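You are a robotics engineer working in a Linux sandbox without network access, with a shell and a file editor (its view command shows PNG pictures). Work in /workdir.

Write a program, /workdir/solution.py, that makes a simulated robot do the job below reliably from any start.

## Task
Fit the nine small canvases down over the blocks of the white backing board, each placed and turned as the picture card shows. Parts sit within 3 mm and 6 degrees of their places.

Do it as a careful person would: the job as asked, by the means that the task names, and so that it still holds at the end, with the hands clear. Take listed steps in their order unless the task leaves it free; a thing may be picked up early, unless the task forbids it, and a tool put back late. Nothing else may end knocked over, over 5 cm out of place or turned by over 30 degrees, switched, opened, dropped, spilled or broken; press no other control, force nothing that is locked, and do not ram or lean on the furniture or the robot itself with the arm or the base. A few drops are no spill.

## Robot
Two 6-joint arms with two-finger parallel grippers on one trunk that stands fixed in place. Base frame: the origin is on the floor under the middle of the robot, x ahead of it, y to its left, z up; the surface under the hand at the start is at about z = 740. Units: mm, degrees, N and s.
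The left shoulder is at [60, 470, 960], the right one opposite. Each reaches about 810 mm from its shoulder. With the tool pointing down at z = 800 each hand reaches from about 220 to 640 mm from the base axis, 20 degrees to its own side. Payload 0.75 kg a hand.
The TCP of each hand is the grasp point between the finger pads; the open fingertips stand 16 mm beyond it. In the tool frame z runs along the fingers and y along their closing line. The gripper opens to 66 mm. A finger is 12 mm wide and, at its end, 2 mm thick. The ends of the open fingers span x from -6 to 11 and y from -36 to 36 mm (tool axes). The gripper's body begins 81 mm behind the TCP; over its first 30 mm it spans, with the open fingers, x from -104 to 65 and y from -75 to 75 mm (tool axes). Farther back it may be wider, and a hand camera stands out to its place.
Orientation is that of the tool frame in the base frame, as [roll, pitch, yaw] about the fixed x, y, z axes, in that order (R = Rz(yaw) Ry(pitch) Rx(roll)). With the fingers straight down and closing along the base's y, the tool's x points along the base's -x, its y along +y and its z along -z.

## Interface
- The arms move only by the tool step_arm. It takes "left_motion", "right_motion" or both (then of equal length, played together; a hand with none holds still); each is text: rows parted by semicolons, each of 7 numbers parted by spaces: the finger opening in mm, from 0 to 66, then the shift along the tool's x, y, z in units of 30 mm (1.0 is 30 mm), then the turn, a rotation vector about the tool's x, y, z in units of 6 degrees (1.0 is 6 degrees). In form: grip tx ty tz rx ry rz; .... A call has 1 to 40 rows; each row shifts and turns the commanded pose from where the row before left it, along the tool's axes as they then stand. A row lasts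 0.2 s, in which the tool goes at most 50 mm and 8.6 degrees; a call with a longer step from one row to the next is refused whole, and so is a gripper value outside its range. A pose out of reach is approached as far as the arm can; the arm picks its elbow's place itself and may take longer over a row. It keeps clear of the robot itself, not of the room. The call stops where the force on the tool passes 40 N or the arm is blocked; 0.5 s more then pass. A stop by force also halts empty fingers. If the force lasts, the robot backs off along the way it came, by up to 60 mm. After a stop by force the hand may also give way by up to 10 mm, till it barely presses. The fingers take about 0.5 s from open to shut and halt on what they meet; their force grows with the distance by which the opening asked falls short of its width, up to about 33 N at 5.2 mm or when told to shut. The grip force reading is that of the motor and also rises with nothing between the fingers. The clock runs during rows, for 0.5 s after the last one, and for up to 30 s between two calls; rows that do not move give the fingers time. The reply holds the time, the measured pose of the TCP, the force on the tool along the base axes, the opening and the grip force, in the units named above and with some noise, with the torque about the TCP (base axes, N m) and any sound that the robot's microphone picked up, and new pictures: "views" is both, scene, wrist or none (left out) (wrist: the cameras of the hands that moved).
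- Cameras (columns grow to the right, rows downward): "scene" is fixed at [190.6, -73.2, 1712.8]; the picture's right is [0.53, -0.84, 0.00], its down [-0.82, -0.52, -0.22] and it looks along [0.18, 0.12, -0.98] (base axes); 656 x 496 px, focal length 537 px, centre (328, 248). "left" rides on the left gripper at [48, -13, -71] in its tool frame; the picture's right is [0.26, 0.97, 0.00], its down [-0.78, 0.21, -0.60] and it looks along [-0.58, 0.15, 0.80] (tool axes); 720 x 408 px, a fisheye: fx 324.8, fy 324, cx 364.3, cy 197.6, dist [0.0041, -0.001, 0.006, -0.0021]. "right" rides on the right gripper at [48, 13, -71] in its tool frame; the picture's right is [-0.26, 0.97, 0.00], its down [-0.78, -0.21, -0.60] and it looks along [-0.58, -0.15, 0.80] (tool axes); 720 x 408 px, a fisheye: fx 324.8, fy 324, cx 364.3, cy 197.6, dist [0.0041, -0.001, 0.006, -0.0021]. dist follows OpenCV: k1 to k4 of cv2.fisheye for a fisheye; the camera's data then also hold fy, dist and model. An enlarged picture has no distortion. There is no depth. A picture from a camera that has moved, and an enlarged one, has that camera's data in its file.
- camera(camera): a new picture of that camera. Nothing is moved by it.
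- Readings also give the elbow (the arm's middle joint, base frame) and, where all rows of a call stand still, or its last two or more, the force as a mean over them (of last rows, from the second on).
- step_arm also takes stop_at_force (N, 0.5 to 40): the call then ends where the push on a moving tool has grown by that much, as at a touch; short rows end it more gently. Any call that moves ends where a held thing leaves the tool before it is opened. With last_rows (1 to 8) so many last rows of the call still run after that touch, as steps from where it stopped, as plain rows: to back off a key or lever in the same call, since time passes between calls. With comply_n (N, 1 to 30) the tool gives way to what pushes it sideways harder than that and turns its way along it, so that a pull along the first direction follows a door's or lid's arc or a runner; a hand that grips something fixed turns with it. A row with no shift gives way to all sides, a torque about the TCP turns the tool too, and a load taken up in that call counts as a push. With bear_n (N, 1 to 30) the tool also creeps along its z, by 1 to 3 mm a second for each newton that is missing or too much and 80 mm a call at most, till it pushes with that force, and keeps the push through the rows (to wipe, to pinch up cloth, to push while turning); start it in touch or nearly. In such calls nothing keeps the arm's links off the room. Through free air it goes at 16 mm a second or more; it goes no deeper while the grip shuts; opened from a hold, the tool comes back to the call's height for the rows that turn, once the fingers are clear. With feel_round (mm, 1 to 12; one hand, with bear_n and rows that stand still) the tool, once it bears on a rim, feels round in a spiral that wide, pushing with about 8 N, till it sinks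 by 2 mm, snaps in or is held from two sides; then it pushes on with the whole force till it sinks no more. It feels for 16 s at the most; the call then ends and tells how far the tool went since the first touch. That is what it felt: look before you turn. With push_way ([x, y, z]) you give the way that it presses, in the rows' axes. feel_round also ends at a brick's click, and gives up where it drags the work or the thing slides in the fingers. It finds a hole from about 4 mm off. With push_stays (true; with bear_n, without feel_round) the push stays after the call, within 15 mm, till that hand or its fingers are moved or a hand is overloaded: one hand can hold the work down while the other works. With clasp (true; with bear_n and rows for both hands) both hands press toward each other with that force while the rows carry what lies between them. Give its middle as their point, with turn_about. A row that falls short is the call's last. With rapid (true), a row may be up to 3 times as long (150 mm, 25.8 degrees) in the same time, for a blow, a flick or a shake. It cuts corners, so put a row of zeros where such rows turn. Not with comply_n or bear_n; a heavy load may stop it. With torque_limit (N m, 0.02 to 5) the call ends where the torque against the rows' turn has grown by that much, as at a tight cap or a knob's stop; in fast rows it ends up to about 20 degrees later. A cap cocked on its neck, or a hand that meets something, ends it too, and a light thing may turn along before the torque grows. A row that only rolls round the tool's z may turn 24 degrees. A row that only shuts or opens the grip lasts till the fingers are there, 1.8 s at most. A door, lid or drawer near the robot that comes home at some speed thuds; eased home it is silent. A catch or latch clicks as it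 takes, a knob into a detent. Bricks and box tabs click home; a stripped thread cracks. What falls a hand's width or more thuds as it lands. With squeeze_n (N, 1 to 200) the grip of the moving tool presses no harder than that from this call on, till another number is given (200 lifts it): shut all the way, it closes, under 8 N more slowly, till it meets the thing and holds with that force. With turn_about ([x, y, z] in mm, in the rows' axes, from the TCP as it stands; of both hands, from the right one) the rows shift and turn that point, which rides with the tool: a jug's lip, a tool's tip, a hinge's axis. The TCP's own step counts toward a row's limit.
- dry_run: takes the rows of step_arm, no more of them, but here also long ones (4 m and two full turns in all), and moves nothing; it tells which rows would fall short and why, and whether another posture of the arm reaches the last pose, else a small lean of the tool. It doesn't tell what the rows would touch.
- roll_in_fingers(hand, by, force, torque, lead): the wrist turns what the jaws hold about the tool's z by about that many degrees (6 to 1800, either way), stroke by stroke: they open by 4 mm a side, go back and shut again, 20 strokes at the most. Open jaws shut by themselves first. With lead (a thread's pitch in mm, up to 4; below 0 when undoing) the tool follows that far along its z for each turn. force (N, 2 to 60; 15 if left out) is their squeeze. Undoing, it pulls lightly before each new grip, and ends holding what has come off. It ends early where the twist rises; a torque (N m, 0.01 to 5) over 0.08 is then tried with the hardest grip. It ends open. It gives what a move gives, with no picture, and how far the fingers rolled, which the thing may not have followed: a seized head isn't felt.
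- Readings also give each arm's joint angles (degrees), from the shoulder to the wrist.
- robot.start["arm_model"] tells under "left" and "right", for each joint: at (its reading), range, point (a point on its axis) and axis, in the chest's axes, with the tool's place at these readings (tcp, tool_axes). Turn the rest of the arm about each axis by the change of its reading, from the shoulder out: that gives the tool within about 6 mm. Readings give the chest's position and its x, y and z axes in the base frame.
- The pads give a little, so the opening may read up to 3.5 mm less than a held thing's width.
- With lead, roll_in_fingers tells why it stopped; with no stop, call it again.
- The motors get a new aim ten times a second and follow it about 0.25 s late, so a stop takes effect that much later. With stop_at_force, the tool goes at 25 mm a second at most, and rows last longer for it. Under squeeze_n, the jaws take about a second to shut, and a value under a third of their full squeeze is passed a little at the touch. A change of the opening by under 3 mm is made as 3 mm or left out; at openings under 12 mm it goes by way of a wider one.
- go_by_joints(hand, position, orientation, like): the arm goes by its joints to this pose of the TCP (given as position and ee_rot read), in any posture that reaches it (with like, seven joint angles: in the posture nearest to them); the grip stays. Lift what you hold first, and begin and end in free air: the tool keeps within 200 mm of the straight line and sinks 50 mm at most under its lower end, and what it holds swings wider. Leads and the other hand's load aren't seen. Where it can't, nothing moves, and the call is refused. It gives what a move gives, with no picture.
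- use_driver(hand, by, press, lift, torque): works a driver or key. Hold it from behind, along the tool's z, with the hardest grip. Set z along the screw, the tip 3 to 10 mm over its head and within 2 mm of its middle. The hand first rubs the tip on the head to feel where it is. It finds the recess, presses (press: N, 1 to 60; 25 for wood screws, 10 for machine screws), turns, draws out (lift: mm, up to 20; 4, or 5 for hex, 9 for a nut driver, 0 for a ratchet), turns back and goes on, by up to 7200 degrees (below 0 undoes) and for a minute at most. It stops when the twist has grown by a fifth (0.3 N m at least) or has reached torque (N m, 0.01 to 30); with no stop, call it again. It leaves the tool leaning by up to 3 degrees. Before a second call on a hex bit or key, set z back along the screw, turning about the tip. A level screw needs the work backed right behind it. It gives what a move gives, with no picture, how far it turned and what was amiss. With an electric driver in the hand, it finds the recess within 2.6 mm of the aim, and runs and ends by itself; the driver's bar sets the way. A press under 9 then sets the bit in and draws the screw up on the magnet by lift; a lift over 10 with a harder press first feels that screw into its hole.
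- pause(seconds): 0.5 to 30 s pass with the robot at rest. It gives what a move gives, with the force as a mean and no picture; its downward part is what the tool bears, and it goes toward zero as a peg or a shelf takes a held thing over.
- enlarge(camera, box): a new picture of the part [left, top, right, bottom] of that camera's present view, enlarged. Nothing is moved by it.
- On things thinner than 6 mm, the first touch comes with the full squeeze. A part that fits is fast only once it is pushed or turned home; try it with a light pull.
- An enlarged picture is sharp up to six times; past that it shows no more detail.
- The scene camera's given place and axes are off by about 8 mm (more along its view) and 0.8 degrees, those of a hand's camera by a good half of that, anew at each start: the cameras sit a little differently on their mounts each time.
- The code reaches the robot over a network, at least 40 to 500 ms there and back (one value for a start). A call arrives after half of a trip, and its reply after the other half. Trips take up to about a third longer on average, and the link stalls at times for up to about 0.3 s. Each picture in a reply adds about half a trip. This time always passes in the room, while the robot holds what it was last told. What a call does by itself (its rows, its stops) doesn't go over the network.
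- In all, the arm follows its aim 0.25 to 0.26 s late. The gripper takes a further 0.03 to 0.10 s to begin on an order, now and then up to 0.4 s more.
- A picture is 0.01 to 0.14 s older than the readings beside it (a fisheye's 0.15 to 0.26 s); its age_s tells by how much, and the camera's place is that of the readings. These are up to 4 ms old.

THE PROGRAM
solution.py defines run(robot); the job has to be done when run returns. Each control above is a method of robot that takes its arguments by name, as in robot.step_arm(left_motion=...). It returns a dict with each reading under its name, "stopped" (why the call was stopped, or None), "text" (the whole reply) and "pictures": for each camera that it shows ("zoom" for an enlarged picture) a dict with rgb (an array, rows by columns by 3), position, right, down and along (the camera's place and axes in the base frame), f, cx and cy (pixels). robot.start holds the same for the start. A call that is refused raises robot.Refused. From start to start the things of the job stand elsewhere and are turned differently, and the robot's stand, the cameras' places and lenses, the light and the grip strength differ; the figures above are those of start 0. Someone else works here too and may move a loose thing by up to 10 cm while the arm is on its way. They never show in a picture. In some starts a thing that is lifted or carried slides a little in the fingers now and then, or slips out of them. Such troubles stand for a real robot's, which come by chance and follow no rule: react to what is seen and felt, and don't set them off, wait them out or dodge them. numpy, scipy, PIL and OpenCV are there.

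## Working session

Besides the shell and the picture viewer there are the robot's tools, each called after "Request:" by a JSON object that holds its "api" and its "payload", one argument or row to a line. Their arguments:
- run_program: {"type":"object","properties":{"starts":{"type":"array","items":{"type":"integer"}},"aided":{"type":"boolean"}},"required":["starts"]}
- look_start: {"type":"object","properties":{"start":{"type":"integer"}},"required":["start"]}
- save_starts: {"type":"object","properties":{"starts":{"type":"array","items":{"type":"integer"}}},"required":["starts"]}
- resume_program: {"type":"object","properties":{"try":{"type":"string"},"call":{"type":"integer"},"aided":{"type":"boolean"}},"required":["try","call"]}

Start 0 reads:
time: 0.0
left_position: [402.3, 336.0, 1004.8]
left_ee_rot: [179.8, -0.4, 179.9]
left_contact_force: [0.8, -0.2, 0.3]
left_ft_torque: [0.03, 0.04, 0.02]
left_grip_width: 65.9
left_grasp_force: 0.1
left_joint angles: [21.4, 2.7, 0.0, 97.3, 0.0, 80.5, 21.3]
left_elbow: [129.0, 442.9, 1257.0]
right_position: [348.6, -61.3, 1003.5]
right_ee_rot: [-179.4, -0.4, -179.9]
right_contact_force: [-0.8, -0.8, -0.2]
right_ft_torque: [-0.01, 0.01, 0.03]
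right_grip_width: 65.9
right_grasp_force: 0.0
right_joint angles: [54.8, 30.5, 0.0, 56.7, 0.0, 93.6, 54.6]
right_elbow: [177.0, -304.1, 1188.2]
chest position: [0.0, -0.1, 960.0]
chest axes: [[1.0, 0.0, 0.0], [0.0, 1.0, 0.0], [0.0, 0.0, 1.0]]
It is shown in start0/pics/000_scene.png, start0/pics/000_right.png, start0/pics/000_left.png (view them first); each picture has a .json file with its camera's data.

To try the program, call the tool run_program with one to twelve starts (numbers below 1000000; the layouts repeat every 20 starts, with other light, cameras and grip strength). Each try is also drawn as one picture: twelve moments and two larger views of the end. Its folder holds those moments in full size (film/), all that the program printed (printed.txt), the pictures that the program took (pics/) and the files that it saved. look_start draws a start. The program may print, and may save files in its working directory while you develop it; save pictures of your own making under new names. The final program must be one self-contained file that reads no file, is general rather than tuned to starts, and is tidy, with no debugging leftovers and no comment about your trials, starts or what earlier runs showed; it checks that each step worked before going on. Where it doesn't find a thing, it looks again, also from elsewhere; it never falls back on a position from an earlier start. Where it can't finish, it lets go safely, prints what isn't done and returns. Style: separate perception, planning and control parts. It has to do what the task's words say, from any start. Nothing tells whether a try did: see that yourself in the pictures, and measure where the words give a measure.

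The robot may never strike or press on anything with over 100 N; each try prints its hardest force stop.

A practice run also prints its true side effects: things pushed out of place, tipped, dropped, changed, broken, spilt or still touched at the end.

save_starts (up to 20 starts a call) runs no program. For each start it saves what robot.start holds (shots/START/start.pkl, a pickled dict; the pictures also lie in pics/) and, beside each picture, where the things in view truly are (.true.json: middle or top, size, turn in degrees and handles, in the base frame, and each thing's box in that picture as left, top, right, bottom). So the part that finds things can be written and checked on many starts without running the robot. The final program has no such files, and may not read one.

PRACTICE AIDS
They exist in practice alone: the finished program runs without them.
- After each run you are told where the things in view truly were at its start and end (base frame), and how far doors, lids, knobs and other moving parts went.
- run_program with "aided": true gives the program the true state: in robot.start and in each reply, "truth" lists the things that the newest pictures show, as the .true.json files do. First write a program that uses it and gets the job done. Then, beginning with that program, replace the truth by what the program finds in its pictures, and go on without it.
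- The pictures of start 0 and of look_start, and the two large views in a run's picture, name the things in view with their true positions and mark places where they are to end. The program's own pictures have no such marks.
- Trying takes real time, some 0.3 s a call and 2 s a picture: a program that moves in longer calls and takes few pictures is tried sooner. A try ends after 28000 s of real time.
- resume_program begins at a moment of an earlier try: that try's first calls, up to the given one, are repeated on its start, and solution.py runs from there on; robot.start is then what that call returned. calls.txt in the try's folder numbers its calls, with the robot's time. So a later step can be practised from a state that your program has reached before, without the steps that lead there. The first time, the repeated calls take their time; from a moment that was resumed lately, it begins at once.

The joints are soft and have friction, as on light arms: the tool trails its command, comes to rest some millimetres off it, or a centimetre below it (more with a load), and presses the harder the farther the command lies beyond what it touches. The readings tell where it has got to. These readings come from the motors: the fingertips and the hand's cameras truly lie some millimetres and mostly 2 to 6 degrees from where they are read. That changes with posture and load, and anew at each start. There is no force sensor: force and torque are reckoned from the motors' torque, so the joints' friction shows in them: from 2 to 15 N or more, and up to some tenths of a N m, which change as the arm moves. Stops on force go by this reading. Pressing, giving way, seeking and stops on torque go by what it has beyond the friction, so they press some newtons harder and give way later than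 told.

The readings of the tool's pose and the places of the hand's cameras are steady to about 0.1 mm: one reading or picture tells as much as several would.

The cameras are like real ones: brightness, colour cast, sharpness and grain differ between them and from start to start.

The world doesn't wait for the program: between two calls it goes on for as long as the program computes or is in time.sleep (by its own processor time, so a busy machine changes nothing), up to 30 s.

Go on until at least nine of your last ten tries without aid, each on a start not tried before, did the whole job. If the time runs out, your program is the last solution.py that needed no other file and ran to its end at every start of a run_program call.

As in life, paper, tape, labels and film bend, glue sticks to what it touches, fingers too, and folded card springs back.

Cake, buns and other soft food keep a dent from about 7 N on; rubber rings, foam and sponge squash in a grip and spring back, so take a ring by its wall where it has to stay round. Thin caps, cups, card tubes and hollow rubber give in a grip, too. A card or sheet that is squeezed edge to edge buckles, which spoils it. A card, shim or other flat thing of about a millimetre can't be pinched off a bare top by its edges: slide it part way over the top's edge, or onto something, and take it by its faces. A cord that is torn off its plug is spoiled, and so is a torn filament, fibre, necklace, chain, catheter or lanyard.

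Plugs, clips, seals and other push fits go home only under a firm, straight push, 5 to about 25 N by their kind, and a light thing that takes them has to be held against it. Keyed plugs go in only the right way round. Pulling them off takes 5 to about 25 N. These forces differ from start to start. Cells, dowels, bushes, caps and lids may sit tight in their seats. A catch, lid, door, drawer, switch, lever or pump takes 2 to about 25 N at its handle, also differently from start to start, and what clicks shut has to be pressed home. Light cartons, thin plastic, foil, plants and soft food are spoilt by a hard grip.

```bash
cd /workdir; ls -laR . | head -50; cat start0/pics/*.json; nproc; free -g; python3 -V; python3 -c "import cv2, scipy, numpy; print(cv2.__version__, scipy.__version__, numpy.__version__)"
```

```text
.:
total 16
drwxr-xr-x  4 agent agent 4096 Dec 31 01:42 .
drwxr-xr-x 22 root  root  4096 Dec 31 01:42 ..
drwxr-xr-x  2 agent agent 4096 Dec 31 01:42 pics
drwxr-xr-x  3 agent agent 4096 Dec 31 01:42 start0

./pics:
total 8
drwxr-xr-x 2 agent agent 4096 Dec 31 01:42 .
drwxr-xr-x 4 agent agent 4096 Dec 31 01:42 ..

./start0:
total 12
drwxr-xr-x 3 agent agent 4096 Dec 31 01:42 .
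drwxr-xr-x 4 agent agent 4096 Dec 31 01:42 ..
drwxr-xr-x 2 agent agent 4096 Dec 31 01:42 pics

./start0/pics:
total 1428
drwxr-xr-x 2 agent agent   4096 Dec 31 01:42 .
drwxr-xr-x 3 agent agent   4096 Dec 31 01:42 ..
-rw-r--r-- 1 agent agent    271 Jan  1  1970 000_left.json
-rw-r--r-- 1 agent agent 459406 Jan  1  1970 000_left.png
-rw-r--r-- 1 agent agent    273 Jan  1  1970 000_right.json
-rw-r--r-- 1 agent agent 421884 Jan  1  1970 000_right.png
-rw-r--r-- 1 agent agent    194 Jan  1  1970 000_scene.json
-rw-r--r-- 1 agent agent 555768 Jan  1  1970 000_scene.png
{"position": [355.5, 322.8, 1076.3], "right": [-0.2554, 0.9668, 0.0063], "down": [0.7801, 0.2022, 0.5921], "along": [0.5712, 0.1562, -0.8059], "f": 324.8, "cx": 364.3, "cy": 197.6, "fy": 324.0, "dist": [0.0041, -0.001, 0.006, -0.0021], "model": "fisheye", "age_s": 0.156}{"position": [301.5, -48.2, 1074.6], "right": [0.2541, 0.9672, -0.0114], "down": [0.7806, -0.1981, 0.5928], "along": [0.5711, -0.1595, -0.8052], "f": 324.8, "cx": 364.3, "cy": 197.6, "fy": 324.0, "dist": [0.0041, -0.001, 0.006, -0.0021], "model": "fisheye", "age_s": 0.213}{"position": [190.6, -73.2, 1712.8], "right": [0.5348, -0.845, 0.0], "down": [-0.8245, -0.5219, -0.2187], "along": [0.1848, 0.117, -0.9758], "f": 537.3, "cx": 328.0, "cy": 248.0, "age_s": 0.029}2
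               total        used        free      shared  buff/cache   available
Mem:               3           0           3           0           0           3
Swap:              0           0           0
Python 3.13.15
4.12.0 1.16.1 2.3.5
```

View /workdir/start0/pics/000_scene.png

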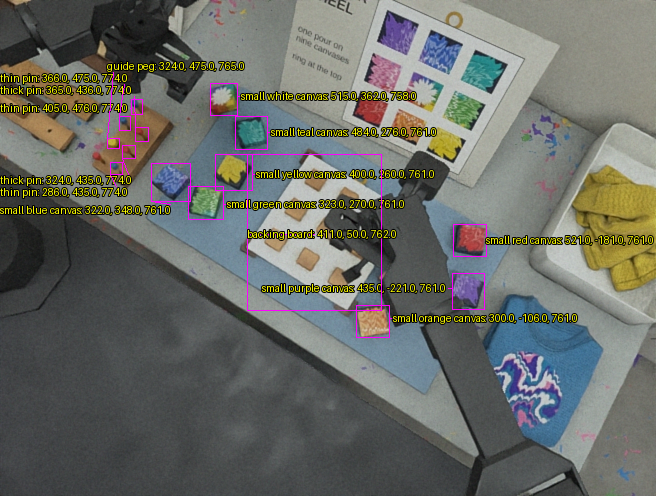

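View /workdir/start0/pics/000_right.png

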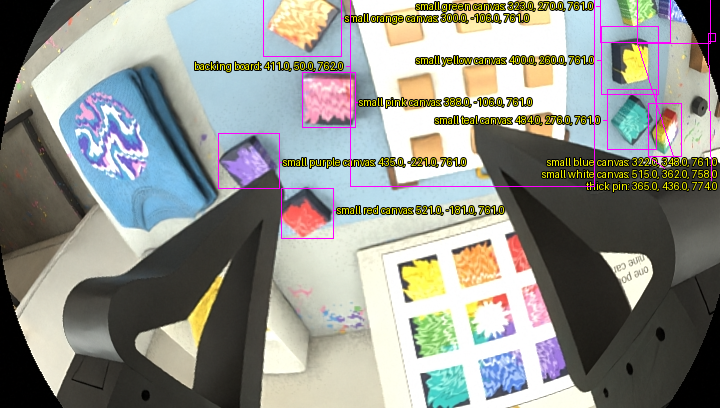

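View /workdir/start0/pics/000_left.png

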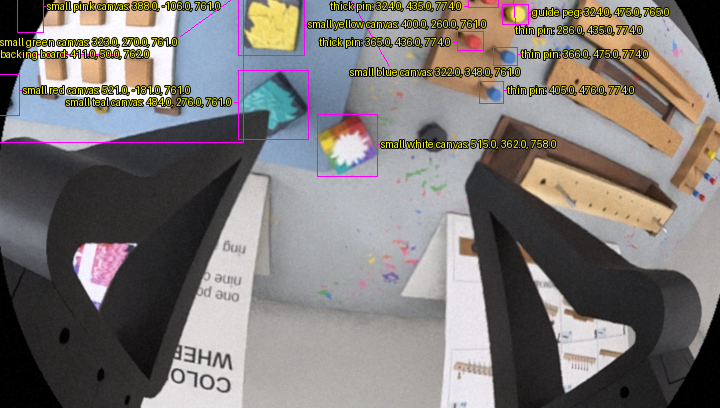

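Request:
{"api": "save_starts", "payload": {
  "starts": [0,1,2,3,4,5,6,7,8,9,10,11,12,13,14,15,16,17,18,19]
}}

```text
shots/0: start.pkl, pics/000_scene.true.json, pics/000_right.true.json, pics/000_left.true.json
shots/1: start.pkl, pics/000_scene.true.json, pics/000_right.true.json, pics/000_left.true.json
shots/2: start.pkl, pics/000_scene.true.json, pics/000_right.true.json, pics/000_left.true.json
shots/3: start.pkl, pics/000_scene.true.json, pics/000_right.true.json, pics/000_left.true.json
shots/4: start.pkl, pics/000_scene.true.json, pics/000_right.true.json, pics/000_left.true.json
shots/5: start.pkl, pics/000_scene.true.json, pics/000_right.true.json, pics/000_left.true.json
shots/6: start.pkl, pics/000_scene.true.json, pics/000_right.true.json, pics/000_left.true.json
shots/7: start.pkl, pics/000_scene.true.json, pics/000_right.true.json, pics/000_left.true.json
shots/8: start.pkl, pics/000_scene.true.json, pics/000_right.true.json, pics/000_left.true.json
shots/9: start.pkl, pics/000_scene.true.json, pics/000_right.true.json, pics/000_left.true.json
shots/10: start.pkl, pics/000_scene.true.json, pics/000_right.true.json, pics/000_left.true.json
shots/11: start.pkl, pics/000_scene.true.json, pics/000_right.true.json, pics/000_left.true.json
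shots/12: start.pkl, pics/000_scene.true.json, pics/000_right.true.json, pics/000_left.true.json
shots/13: start.pkl, pics/000_scene.true.json, pics/000_right.true.json, pics/000_left.true.json
shots/14: start.pkl, pics/000_scene.true.json, pics/000_right.true.json, pics/000_left.true.json
shots/15: start.pkl, pics/000_scene.true.json, pics/000_right.true.json, pics/000_left.true.json
shots/16: start.pkl, pics/000_scene.true.json, pics/000_right.true.json, pics/000_left.true.json
shots/17: start.pkl, pics/000_scene.true.json, pics/000_right.true.json, pics/000_left.true.json
shots/18: start.pkl, pics/000_scene.true.json, pics/000_right.true.json, pics/000_left.true.json
shots/19: start.pkl, pics/000_scene.true.json, pics/000_right.true.json, pics/000_left.true.json
```

```bash
cd /workdir; ls -R shots | head -40
```

```text
shots:
0
1
10
11
12
13
14
15
16
17
18
19
2
3
4
5
6
7
8
9

shots/0:
pics
start.pkl

shots/0/pics:
000_left.json
000_left.png
000_left.true.json
000_right.json
000_right.png
000_right.true.json
000_scene.json
000_scene.png
000_scene.true.json

shots/1:
pics
start.pkl
```

```bash
cd /workdir; cat shots/0/pics/000_scene.true.json; echo; python3 -c "
import pickle
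d=pickle.load(open('shots/0/start.pkl','rb'))
for k,v in d.items():
    if k=='pictures':
        for c,p in v.items(): print(c,{a:(b.shape if a=='rgb' else b) for a,b in p.items()})
    else: print(k,repr(v))
"
python3 -c "
from PIL import Image
for j in range(2):
  W=Image.new('RGB',(656*3,496*3))
  for i in range(9):
    W.paste(Image.open(f'shots/{i+9*j}/pics/000_scene.png'),(656*(i%3),496*(i//3)))
  W.save(f'/tmp/m{j}.png')
"
```

```text
{"time_s": 0.0, "things": [{"name": "small purple canvas", "centre": [435.0, -221.0, 761.0], "size": [50.0, 50.0, 18.0], "yaw": 103.0, "tilt": 0, "foot_top_z": [752.0, 770.0], "box": [452, 273, 484, 309]}, {"name": "small blue canvas", "centre": [322.0, 348.0, 761.0], "size": [50.0, 50.0, 18.0], "yaw": 85.0, "tilt": 0, "foot_top_z": [752.0, 770.0], "box": [151, 163, 190, 201]}, {"name": "small teal canvas", "centre": [484.0, 276.0, 761.0], "size": [50.0, 50.0, 18.0], "yaw": 46.0, "tilt": 0, "foot_top_z": [752.0, 770.0], "box": [235, 116, 267, 149]}, {"name": "small pink canvas", "centre": [388.0, -106.0, 761.0], "size": [50.0, 50.0, 18.0], "yaw": 163.0, "tilt": 0, "foot_top_z": [752.0, 770.0]}, {"name": "small white canvas", "centre": [515.0, 362.0, 758.0], "size": [50.0, 50.0, 18.0], "yaw": -51.0, "tilt": 15, "foot_top_z": [740.0, 776.0], "box": [210, 83, 237, 115]}, {"name": "small green canvas", "centre": [323.0, 270.0, 761.0], "size": [50.0, 50.0, 18.0], "yaw": 109.0, "tilt": 0, "foot_top_z": [752.0, 770.0], "box": [188, 186, 223, 219]}, {"name": "small red canvas", "centre": [521.0, -181.0, 761.0], "size": [50.0, 50.0, 18.0], "yaw": -68.0, "tilt": 0, "foot_top_z": [752.0, 770.0], "box": [453, 224, 486, 256]}, {"name": "small orange canvas", "centre": [300.0, -106.0, 761.0], "size": [50.0, 50.0, 18.0], "yaw": 130.0, "tilt": 0,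 "foot_top_z": [752.0, 770.0], "box": [356, 305, 389, 337]}, {"name": "small yellow canvas", "centre": [400.0, 260.0, 761.0], "size": [50.0, 50.0, 18.0], "yaw": -85.0, "tilt": 0, "foot_top_z": [752.0, 770.0], "box": [215, 154, 252, 190]}, {"name": "thick pin", "centre": [365.0, 436.0, 774.0], "size": [12.0, 12.0, 61.0], "yaw": 90.0, "tilt": 2, "foot_top_z": [744.0, 805.0], "box": [135, 127, 148, 141]}, {"name": "thick pin", "centre": [324.0, 435.0, 774.0], "size": [12.0, 12.0, 61.0], "yaw": 90.0, "tilt": 2, "foot_top_z": [744.0, 805.0], "box": [122, 145, 135, 158]}, {"name": "thin pin", "centre": [405.0, 476.0, 774.0], "size": [12.0, 12.0, 61.0], "yaw": 90.0, "tilt": 2, "foot_top_z": [744.0, 805.0], "box": [131, 99, 142, 114]}, {"name": "thin pin", "centre": [366.0, 475.0, 774.0], "size": [12.0, 12.0, 61.0], "yaw": 90.0, "tilt": 2, "foot_top_z": [744.0, 805.0], "box": [119, 116, 130, 130]}, {"name": "thin pin", "centre": [286.0, 435.0, 774.0], "size": [12.0, 12.0, 61.0], "yaw": 90.0, "tilt": 2, "foot_top_z": [744.0, 805.0], "box": [110, 162, 122, 174]}, {"name": "backing board", "centre": [411.0, 50.0, 762.0], "size": [216.0, 237.0, 20.0], "yaw": -90.0, "tilt": 0, "foot_top_z": [752.0, 772.0], "box": [247, 154, 381, 310]}, {"name": "guide peg", "centre": [324.0, 475.0, 765.0], "size": [16.0, 16.0, 43.0], "yaw": 90.0, "tilt": 2, "foot_top_z": [744.0, 787.0], "box": [107, 138, 119, 148]}]}
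stopped None
text 'time: 0.0\nleft_position: [402.3, 336.0, 1004.8]\nleft_ee_rot: [179.8, -0.4, 179.9]\nleft_contact_force: [0.8, -0.2, 0.3]\nleft_ft_torque: [0.03, 0.04, 0.02]\nleft_grip_width: 65.9\nleft_grasp_force: 0.1\nleft_joint angles: [21.4, 2.7, 0.0, 97.3, 0.0, 80.5, 21.3]\nleft_elbow: [129.0, 442.9, 1257.0]\nright_position: [348.6, -61.3, 1003.5]\nright_ee_rot: [-179.4, -0.4, -179.9]\nright_contact_force: [-0.8, -0.8, -0.2]\nright_ft_torque: [-0.01, 0.01, 0.03]\nright_grip_width: 65.9\nright_grasp_force: 0.0\nright_joint angles: [54.8, 30.5, 0.0, 56.7, 0.0, 93.6, 54.6]\nright_elbow: [177.0, -304.1, 1188.2]\nchest position: [0.0, -0.1, 960.0]\nchest axes: [[1.0, 0.0, 0.0], [0.0, 1.0, 0.0], [0.0, 0.0, 1.0]]'
time 0.0
left_position [402.3, 336.0, 1004.8]
left_ee_rot [179.8, -0.4, 179.9]
left_contact_force [0.8, -0.2, 0.3]
left_ft_torque [0.03, 0.04, 0.02]
left_grip_width 65.9
left_grasp_force 0.1
left_joint angles [21.4, 2.7, 0.0, 97.3, 0.0, 80.5, 21.3]
left_elbow [129.0, 442.9, 1257.0]
right_position [348.6, -61.3, 1003.5]
right_ee_rot [-179.4, -0.4, -179.9]
right_contact_force [-0.8, -0.8, -0.2]
right_ft_torque [-0.01, 0.01, 0.03]
right_grip_width 65.9
right_grasp_force 0.0
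right_joint angles [54.8, 30.5, 0.0, 56.7, 0.0, 93.6, 54.6]
right_elbow [177.0, -304.1, 1188.2]
chest position [0.0, -0.1, 960.0]
chest axes [[1.0, 0.0, 0.0], [0.0, 1.0, 0.0], [0.0, 0.0, 1.0]]
scene {'position': array([ 190.6,  -73.2, 1712.8]), 'right': array([ 0.5348, -0.845 ,  0.    ]), 'down': array([-0.8245, -0.5219, -0.2187]), 'along': array([ 0.1848,  0.117 , -0.9758]), 'f': 537.3, 'cx': 328.0, 'cy': 248.0, 'age_s': 0.029, 'rgb': (496, 656, 3)}
right {'position': array([ 301.5,  -48.2, 1074.6]), 'right': array([ 0.2541,  0.9672, -0.0114]), 'down': array([ 0.7806, -0.1981,  0.5928]), 'along': array([ 0.5711, -0.1595, -0.8052]), 'f': 324.8, 'cx': 364.3, 'cy': 197.6, 'fy': 324.0, 'dist': array([ 0.0041, -0.001 ,  0.006 , -0.0021]), 'model': 'fisheye', 'age_s': 0.213, 'rgb': (408, 720, 3)}
left {'position': array([ 355.5,  322.8, 1076.3]), 'right': array([-0.2554,  0.9668,  0.0063]), 'down': array([0.7801, 0.2022, 0.5921]), 'along': array([ 0.5712,  0.1562, -0.8059]), 'f': 324.8, 'cx': 364.3, 'cy': 197.6, 'fy': 324.0, 'dist': array([ 0.0041, -0.001 ,  0.006 , -0.0021]), 'model': 'fisheye', 'age_s': 0.156, 'rgb': (408, 720, 3)}
arm_model {'left': {'at': [21.42, 2.74, 0.0, 97.3, -0.03, 80.47, 21.32], 'range': [[-175.0, 175.0], [-104.0, 70.0], [0.0, 0.0], [2.0, 178.0], [-175.0, 175.0], [-105.0, 126.0], [-175.0, 175.0]], 'point': [[60.0, 470.0, -48.1], [60.0, 470.0, 0.0], [60.0, 470.0, 0.0], [128.7, 443.0, 296.8], [312.1, 371.1, 261.9], [403.7, 335.1, 244.5], [402.9, 335.5, 139.8]], 'axis': [[0.0, 0.0, -1.0], [0.3653, 0.9309, 0.0], [0.0, 0.0, 0.0], [0.3653, 0.9309, 0.0], [-0.9166, 0.3597, 0.1744], [0.3654, 0.9309, 0.0005], [0.0081, -0.0038, 1.0]], 'slides': [False, False, False, False, False, False, False], 'tcp': [402.2, 335.9, 44.8], 'tool_axes': [[-1.0, 0.001, 0.0073],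 [0.001, 1.0, 0.0038], [-0.0073, 0.0038, -1.0]]}, 'right': {'at': [54.75, 30.46, 0.0, 56.71, 0.04, 93.62, 54.63], 'range': [[-175.0, 175.0], [-104.0, 70.0], [0.0, 0.0], [2.0, 178.0], [-175.0, 175.0], [-105.0, 126.0], [-175.0, 175.0]], 'point': [[60.0, -470.0, -48.0], [60.0, -470.0, 0.0], [60.0, -470.0, 0.0], [177.4, -303.9, 228.4], [292.7, -140.8, 238.3], [350.3, -59.2, 243.2], [349.4, -60.3, 138.5]], 'axis': [[0.0, 0.0, 1.0], [-0.8166, 0.5771, 0.0], [0.0, 0.0, 0.0], [-0.8166, 0.5771, 0.0], [0.5764, 0.8156, 0.0494], [-0.8167, 0.5771, 0.0008], [-0.0086, -0.0108, -0.9999]], 'slides': [False, False, False, False, False, False, False], 'tcp': [348.7, -61.4, 43.5], 'tool_axes': [[-1.0, -0.0013, 0.0078], [-0.0014, 0.9999, -0.0108], [-0.0078, -0.0108, -0.9999]]}}
```

View /tmp/m0.png

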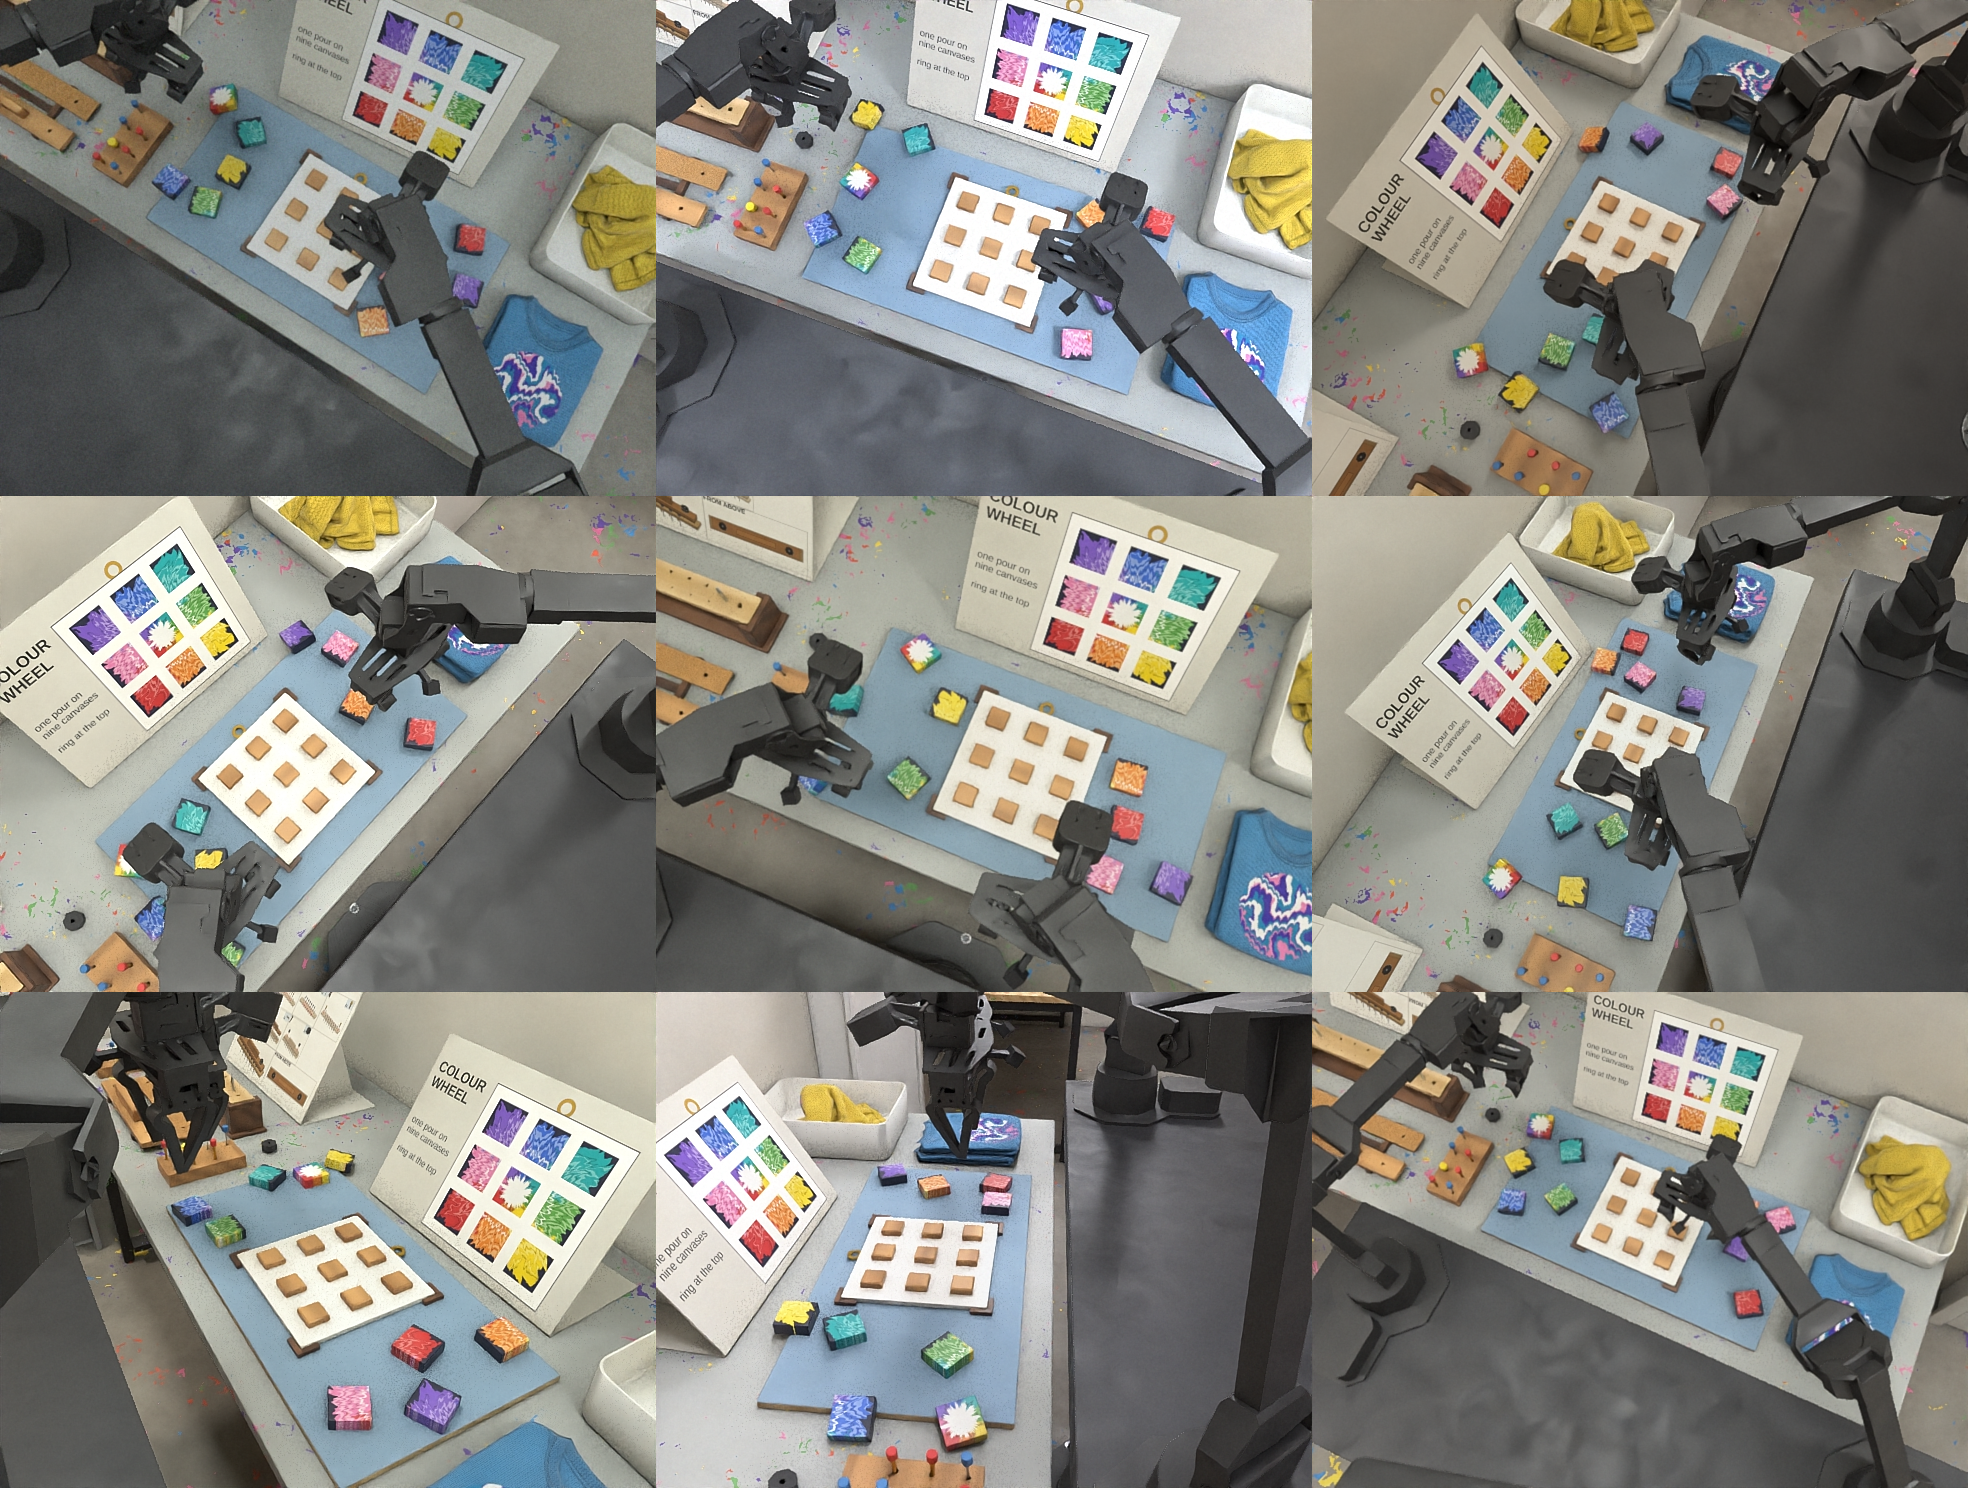

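View /tmp/m1.png

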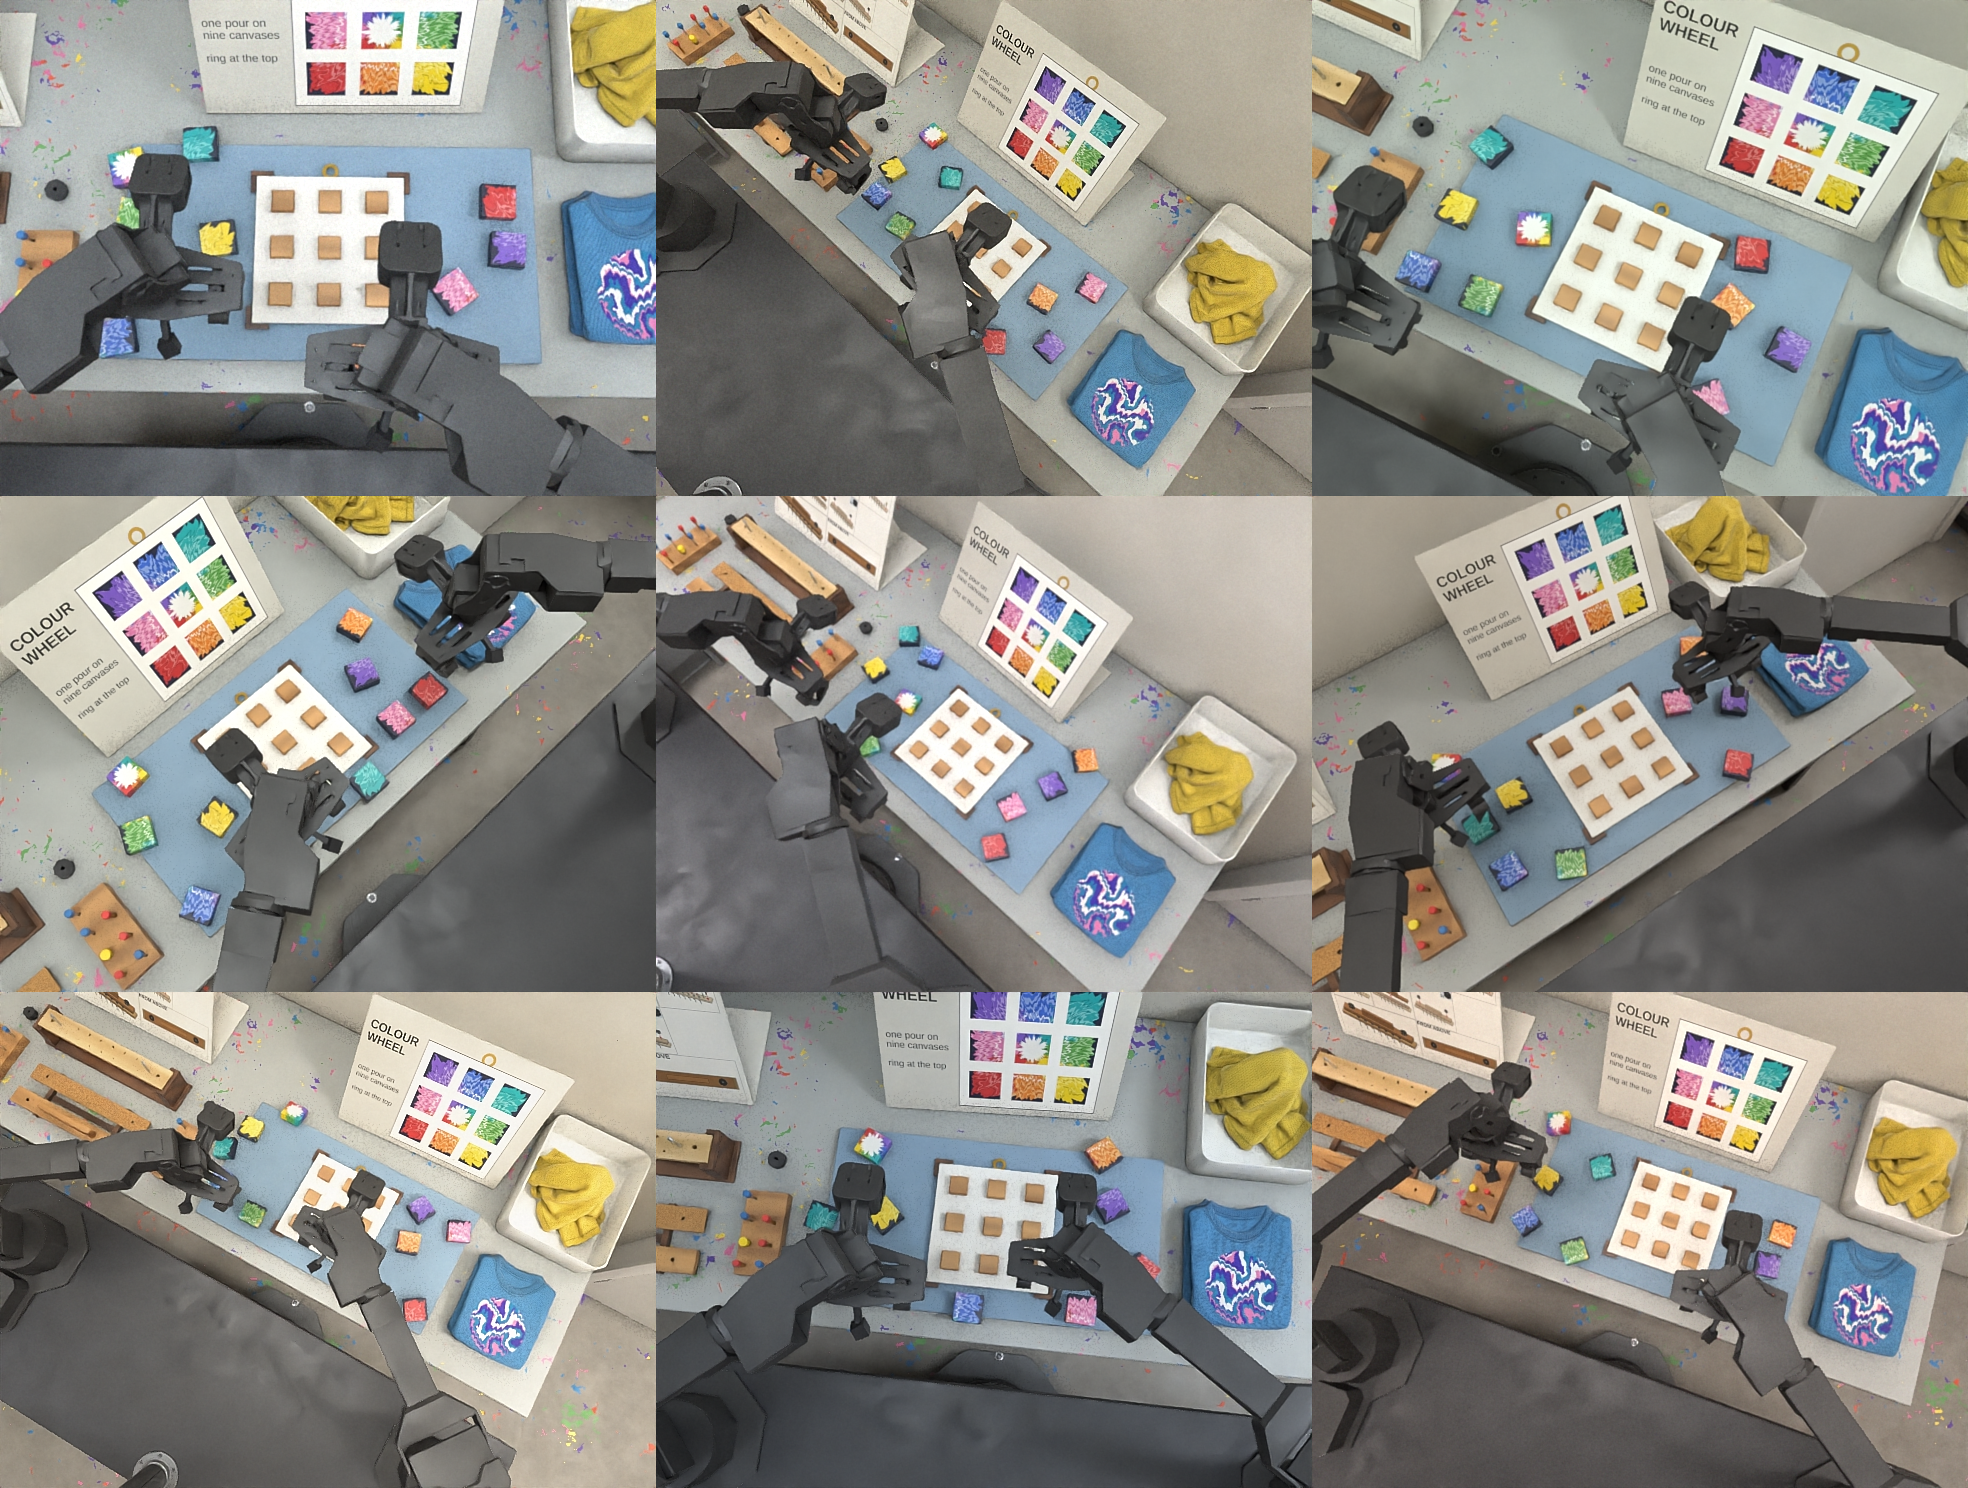

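```bash
cd /workdir; python3 -c "
import json,pickle,numpy as np
for s in range(20):
    T={}
    for c in ['scene','left','right']:
        for t in json.load(open(f'shots/{s}/pics/000_{c}.true.json'))['things']:
            T[t['name']]=t
    d=pickle.load(open(f'shots/{s}/start.pkl','rb'))
    b=T['backing board']
    print(s,'board',b['centre'],b['yaw'],b['foot_top_z'],'L',d['left_position'],'R',d['right_position'],'cam',d['pictures']['scene']['position'],d['pictures']['scene']['f'], d['arm_model']['left']['point'][1], d['chest position'])
    print('    ',' | '.join(f\"{n.split()[1][:3]} {int(t['centre'][0])},{int(t['centre'][1])},{int(t['centre'][2])} y{int(t['yaw'])}\"+(f\" T{t['tilt']}\" if t['tilt'] else '') for n,t in T.items() if 'canvas' in n))
    print('    ',[ (n) for n,t in T.items() if 'canvas' not in n and 'pin' not in n and 'peg' not in n and 'backing' not in n])
"

```

```text
0 board [411.0, 50.0, 762.0] -90.0 [752.0, 772.0] L [402.3, 336.0, 1004.8] R [348.6, -61.3, 1003.5] cam [ 190.6  -73.2 1712.8] 537.3 [60.0, 470.0, 0.0] [0.0, -0.1, 960.0]
     pur 435,-221,761 y103 | blu 322,348,761 y85 | tea 484,276,761 y46 | pin 388,-106,761 y163 | whi 515,362,758 y-51 T15 | gre 323,270,761 y109 | red 521,-181,761 y-68 | ora 300,-106,761 y130 | yel 400,260,761 y-85
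     []
1 board [411.0, 50.0, 762.0] -90.0 [752.0, 772.0] L [438.6, 340.6, 1001.0] R [337.9, -105.2, 989.4] cam [ 142.6  -26.  1736.8] 569.8 [60.0, 470.0, 0.0] [-0.0, -0.0, 960.0]
     pur 389,-171,761 y135 | blu 333,346,761 y-131 | tea 555,249,761 y-52 | pin 290,-142,761 y16 | whi 440,321,761 y73 | gre 313,261,761 y79 | red 544,-215,761 y-94 | ora 519,-106,761 y58 | yel 573,363,756 y83 T18
     ['clamp knob']
2 board [460.0, -50.0, 762.0] -90.0 [752.0, 772.0] L [328.4, 132.7, 988.0] R [264.4, -119.1, 1082.8] cam [ 245.4  269.5 1722.3] 546.5 [60.0, 470.0, 0.0] [-0.1, -0.2, 960.1]
     pur 518,-285,761 y-17 | blu 338,226,761 y-121 | tea 416,110,761 y-177 | pin 320,-223,761 y-22 | whi 597,256,758 y-48 T16 | gre 466,176,761 y96 | red 350,-305,761 y89 | ora 614,-235,760 y-82 T25 | yel 493,264,757 y78 T17
     []
3 board [460.0, -50.0, 762.0] -90.0 [752.0, 772.0] L [319.3, 152.9, 1024.4] R [368.9, -197.6, 1037.8] cam [ 221.6   98.3 1765.1] 603.2 [60.0, 470.0, 0.0] [-0.1, -0.2, 960.1]
     pur 619,-254,758 y77 T19 | blu 440,262,757 y-94 T19 | tea 517,111,761 y-64 | pin 544,-288,761 y-83 | whi 533,226,761 y127 | gre 320,226,761 y-75 | red 330,-261,761 y-146 | ora 445,-227,761 y-165 | yel 435,143,761 y-44
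     ['blue lesson board']Traceback (most recent call last):
  File "<string>", line 9, in <module>
    b=T['backing board']
      ~^^^^^^^^^^^^^^^^^
KeyError: 'backing board'
```

Request:
{"api": "look_start", "payload": {
  "start": 7
}}

```text
time: 0.0
left_position: [320.5, 151.3, 1056.8]
left_ee_rot: [179.4, -0.4, 180.0]
left_contact_force: [0.4, 1.3, -0.6]
left_ft_torque: [-0.01, -0.04, -0.02]
left_grip_width: 66.0
left_grasp_force: 0.0
left_joint angles: [50.8, 10.8, 0.0, 76.7, -0.1, 93.2, 50.7]
left_elbow: [131.9, 381.1, 1243.9]
right_position: [340.3, -96.7, 1026.4]
right_ee_rot: [-179.4, -0.6, -179.9]
right_contact_force: [0.0, 0.5, -0.3]
right_ft_torque: [-0.01, -0.02, 0.0]
right_grip_width: 66.0
right_grasp_force: 0.0
right_joint angles: [53.0, 22.5, 0.0, 65.3, 0.2, 93.1, 52.9]
right_elbow: [161.9, -334.0, 1213.8]
chest position: [0.1, -0.1, 959.9]
chest axes: [[1.0, 0.0004, 0.0], [-0.0004, 1.0, 0.0], [0.0, 0.0, 1.0]]
pictures: runs/002_start7/pics/000_scene.png, runs/002_start7/pics/000_right.png, runs/002_start7/pics/000_left.png
```

```bash
cd /workdir; python3 -c "
import json,pickle,numpy as np
for s in range(20):
    T={}
    for c in ['scene','left','right']:
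        for t in json.load(open(f'shots/{s}/pics/000_{c}.true.json'))['things']:
            T[t['name']]=t
    d=pickle.load(open(f'shots/{s}/start.pkl','rb'))
    b=T.get('backing board',dict(centre=0,yaw=0,foot_top_z=0))
    print(s,'board',b['centre'],b['yaw'],b['foot_top_z'],'cam',d['pictures']['scene']['position'],d['pictures']['scene']['f'])
    print('    ',' | '.join(f\"{n.split()[1][:3]} {int(t['centre'][0])},{int(t['centre'][1])},{int(t['centre'][2])} y{int(t['yaw'])}\"+(f\" T{t['tilt']}\" if t['tilt'] else '') for n,t in T.items() if 'canvas' in n))
    o=[(n,t['centre'],t['size'],t['yaw'],t['foot_top_z']) for n,t in T.items() if 'canvas' not in n and 'pin' not in n and 'peg' not in n and 'backing' not in n]
    if o: print('    ',o)
"

```

```text
0 board [411.0, 50.0, 762.0] -90.0 [752.0, 772.0] cam [ 190.6  -73.2 1712.8] 537.3
     pur 435,-221,761 y103 | blu 322,348,761 y85 | tea 484,276,761 y46 | pin 388,-106,761 y163 | whi 515,362,758 y-51 T15 | gre 323,270,761 y109 | red 521,-181,761 y-68 | ora 300,-106,761 y130 | yel 400,260,761 y-85
1 board [411.0, 50.0, 762.0] -90.0 [752.0, 772.0] cam [ 142.6  -26.  1736.8] 569.8
     pur 389,-171,761 y135 | blu 333,346,761 y-131 | tea 555,249,761 y-52 | pin 290,-142,761 y16 | whi 440,321,761 y73 | gre 313,261,761 y79 | red 544,-215,761 y-94 | ora 519,-106,761 y58 | yel 573,363,756 y83 T18
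     [('clamp knob', [485.0, 455.0, 749.0], [32.0, 32.0, 18.0], 90.0, [740.0, 758.0])]
2 board [460.0, -50.0, 762.0] -90.0 [752.0, 772.0] cam [ 245.4  269.5 1722.3] 546.5
     pur 518,-285,761 y-17 | blu 338,226,761 y-121 | tea 416,110,761 y-177 | pin 320,-223,761 y-22 | whi 597,256,758 y-48 T16 | gre 466,176,761 y96 | red 350,-305,761 y89 | ora 614,-235,760 y-82 T25 | yel 493,264,757 y78 T17
3 board [460.0, -50.0, 762.0] -90.0 [752.0, 772.0] cam [ 221.6   98.3 1765.1] 603.2
     pur 619,-254,758 y77 T19 | blu 440,262,757 y-94 T19 | tea 517,111,761 y-64 | pin 544,-288,761 y-83 | whi 533,226,761 y127 | gre 320,226,761 y-75 | red 330,-261,761 y-146 | ora 445,-227,761 y-165 | yel 435,143,761 y-44
     [('blue lesson board', [450.0, -50.0, 749.0], [600.0, 320.0, 19.0], -90.0, [740.0, 759.0])]
4 board 0 0 0 cam [ 256.3  -29.6 1751.6] 636.2
     pur 424,-275,761 y84 | blu 374,304,760 y-115 T20 | tea 506,316,757 y101 T16 | pin 400,-172,761 y-93 | whi 629,232,761 y-121 | gre 423,163,761 y-22 | red 482,-180,761 y-86 | ora 557,-162,761 y95 | yel 559,151,761 y90
5 board [461.0, -50.0, 762.0] -90.0 [752.0, 772.0] cam [ 272.3  290.2 1693.8] 508.7
     pur 390,-206,761 y-84 | blu 312,232,761 y103 | tea 514,124,761 y55 | pin 509,-216,761 y-104 | whi 569,261,758 y-18 T17 | gre 424,106,761 y54 | red 555,-293,761 y94 | ora 591,-222,761 y-83 | yel 441,232,761 y-160
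     [('blue lesson board', [450.0, -50.0, 749.0], [600.0, 320.0, 19.0], -90.0, [740.0, 759.0])]
6 board [510.0, 0.0, 762.0] -90.0 [752.0, 772.0] cam [ 157.  -603.  1373.6] 618.8
     pur 486,-264,761 y-63 | blu 372,252,761 y99 | tea 527,286,761 y-57 | pin 398,-219,761 y-29 | whi 600,255,761 y0 | gre 400,172,761 y3 | red 524,-182,761 y110 | ora 629,-223,761 y-88 | yel 675,280,757 y51 T14
     [('blue lesson board', [500.0, 0.0, 749.0], [600.0, 320.0, 19.0], -90.0, [740.0, 759.0])]
7 board [410.0, 0.0, 762.0] -90.0 [752.0, 772.0] cam [ 240.2  767.  1355.2] 607.1
     pur 512,-255,761 y-67 | blu 433,315,757 y93 T18 | tea 483,174,761 y-61 | pin 300,-172,761 y-93 | whi 303,310,758 y-158 T18 | gre 335,205,761 y-39 | red 307,-241,761 y75 | ora 424,-220,761 y28 | yel 557,158,761 y-178
     [('blue lesson board', [400.0, 0.0, 749.0], [600.0, 320.0, 19.0], -90.0, [740.0, 759.0])]
8 board [410.0, 100.0, 762.0] -90.0 [752.0, 772.0] cam [ -78.7  -91.5 2035.5] 681.4
     pur 424,-93,761 y-94 | blu 318,366,761 y108 | tea 475,307,761 y-58 | pin 508,-149,761 y42 | whi 500,395,761 y16 | gre 366,278,761 y-117 | red 319,-154,761 y32 | ora 500,-72,761 y-178 | yel 404,395,761 y-35
     [('blue lesson board', [400.0, 100.0, 749.0], [600.0, 320.0, 19.0], -90.0, [740.0, 759.0])]
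9 board [461.0, -50.0, 762.0] -90.0 [752.0, 772.0] cam [ 241.3  -48.5 1723.9] 678.9
     pur 450,-305,761 y-5 | blu 319,245,761 y-168 | tea 606,143,761 y-86 | pin 389,-227,761 y-55 | whi 568,248,761 y15 | gre 493,231,761 y173 | red 522,-294,761 y177 | ora 302,-91,761 y-89 | yel 462,110,761 y9
     [('blue lesson board', [450.0, -50.0, 749.0], [600.0, 320.0, 19.0], -90.0, [740.0, 759.0])]
10 board [460.0, 0.0, 762.0] -90.0 [752.0, 772.0] cam [ 193.8 -232.3 1706.8] 453.3
     pur 391,-251,761 y-4 | blu 390,265,761 y93 | tea 539,171,761 y34 | pin 550,-239,761 y-83 | whi 594,282,761 y-3 | gre 374,169,761 y12 | red 322,-158,761 y-143 | ora 459,-176,761 y-81 | yel 462,287,761 y167
     [('blue lesson board', [450.0, 0.0, 749.0], [600.0, 320.0, 19.0], -90.0, [740.0, 759.0])]
11 board [510.0, 0.0, 762.0] -90.0 [752.0, 772.0] cam [ 315.9 -102.9 1736.4] 677.3
     pur 500,-255,761 y-5 | blu 374,290,761 y94 | tea 597,285,761 y-108 | pin 384,-178,761 y-138 | whi 506,162,761 y-67 | gre 381,187,761 y95 | red 609,-154,761 y18 | ora 523,-155,761 y-111 | yel 484,285,761 y-177
     [('blue lesson board', [500.0, 0.0, 749.0], [600.0, 320.0, 19.0], -90.0, [740.0, 759.0])]
12 board [510.0, 0.0, 762.0] -90.0 [752.0, 772.0] cam [ 200.8  180.  1738.4] 588.6
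     pur 503,-189,761 y-20 | blu 387,279,761 y31 | tea 351,-58,761 y89 | pin 400,-172,761 y-93 | whi 636,235,761 y-82 | gre 543,283,761 y69 | red 400,-255,761 y89 | ora 586,-250,761 y-165 | yel 478,168,761 y14
     [('blue lesson board', [500.0, 0.0, 749.0], [600.0, 320.0, 19.0], -90.0, [740.0, 759.0]), ('folded paint shirt', [490.0, -430.0, 750.0], [189.0, 229.0, 21.0], -91.0, [738.0, 762.0])]
13 board 0 0 0 cam [ 266.1 -376.5 1735. ] 456.0
     pur 564,-311,761 y154 | blu 626,115,761 y112 | tea 635,198,761 y-136 | pin 469,-272,761 y-113 | whi 502,73,761 y-78 | gre 365,67,761 y150 | red 380,-302,761 y53 | ora 658,-329,761 y-134 | yel 513,192,761 y-102
14 board [460.0, 50.0, 762.0] -90.0 [752.0, 772.0] cam [ 128.4  218.  1729.8] 559.3
     pur 419,-210,761 y49 | blu 372,308,761 y2 | tea 468,312,761 y-89 | pin 480,-115,761 y158 | whi 599,317,761 y55 | gre 324,212,761 y-24 | red 311,-138,761 y-46 | ora 558,-209,761 y-123 | yel 485,236,761 y-92
15 board [460.0, -50.0, 762.0] -90.0 [752.0, 772.0] cam [ 223.9 -156.9 1772.7] 442.7
     pur 548,-220,761 y60 | blu 386,228,761 y173 | tea 460,265,757 y-68 T15 | pin 544,-320,761 y-157 | whi 618,162,758 y-179 T24 | gre 350,122,761 y3 | red 335,-313,761 y122 | ora 463,-230,761 y-73 | yel 531,234,761 y-178
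     [('blue lesson board', [450.0, -50.0, 749.0], [600.0, 320.0, 19.0], -90.0, [740.0, 759.0])]
16 board [460.0, 50.0, 762.0] -90.0 [752.0, 772.0] cam [ 248.8   45.4 1756.9] 579.5
     pur 511,-156,761 y32 | blu 303,77,761 y179 | tea 436,356,759 y-14 T21 | pin 321,-117,761 y177 | whi 576,282,761 y155 | gre 332,332,761 y55 | red 398,-216,761 y-124 | ora 604,-137,761 y-51 | yel 450,244,761 y-134
     [('blue lesson board', [450.0, 50.0, 749.0], [600.0, 320.0, 19.0], -90.0, [740.0, 759.0]), ('folded paint shirt', [440.0, -381.0, 750.0], [189.0, 229.0, 21.0], -91.0, [738.0, 762.0])]
17 board 0 0 0 cam [ 257.8  -31.6 1750.2] 468.4
     pur 476,-224,761 y-84 | blu 397,296,761 y145 | tea 567,181,761 y-56 | pin 400,-172,761 y-93 | whi 634,312,758 y17 T17 | gre 369,174,761 y38 | red 400,-255,761 y89 | ora 551,-237,761 y88 | yel 498,285,761 y-106
18 board [411.0, -50.0, 762.0] -90.0 [752.0, 772.0] cam [ 213.4 -365.  1714.5] 533.4
     pur 289,-317,761 y5 | blu 323,201,761 y112 | tea 481,124,761 y100 | pin 326,-223,761 y-129 | whi 529,228,761 y-145 | gre 345,113,761 y160 | red 425,-225,761 y115 | ora 540,-300,761 y103 | yel 568,121,759 y75 T19
     [('blue lesson board', [400.0, -50.0, 749.0], [600.0, 320.0, 19.0], -90.0, [740.0, 759.0])]
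19 board [510.0, 0.0, 762.0] -90.0 [752.0, 772.0] cam [ 256.4 -253.4 1712.3] 577.8
     pur 436,-269,761 y80 | blu 456,203,761 y168 | tea 558,172,761 y46 | pin 352,-126,761 y84 | whi 535,315,757 y20 T15 | gre 353,92,761 y87 | red 617,-224,761 y-2 | ora 484,-150,761 y81 | yel 635,261,761 y-167
     [('blue lesson board', [500.0, 0.0, 749.0], [600.0, 320.0, 19.0], -90.0, [740.0, 759.0])]
```

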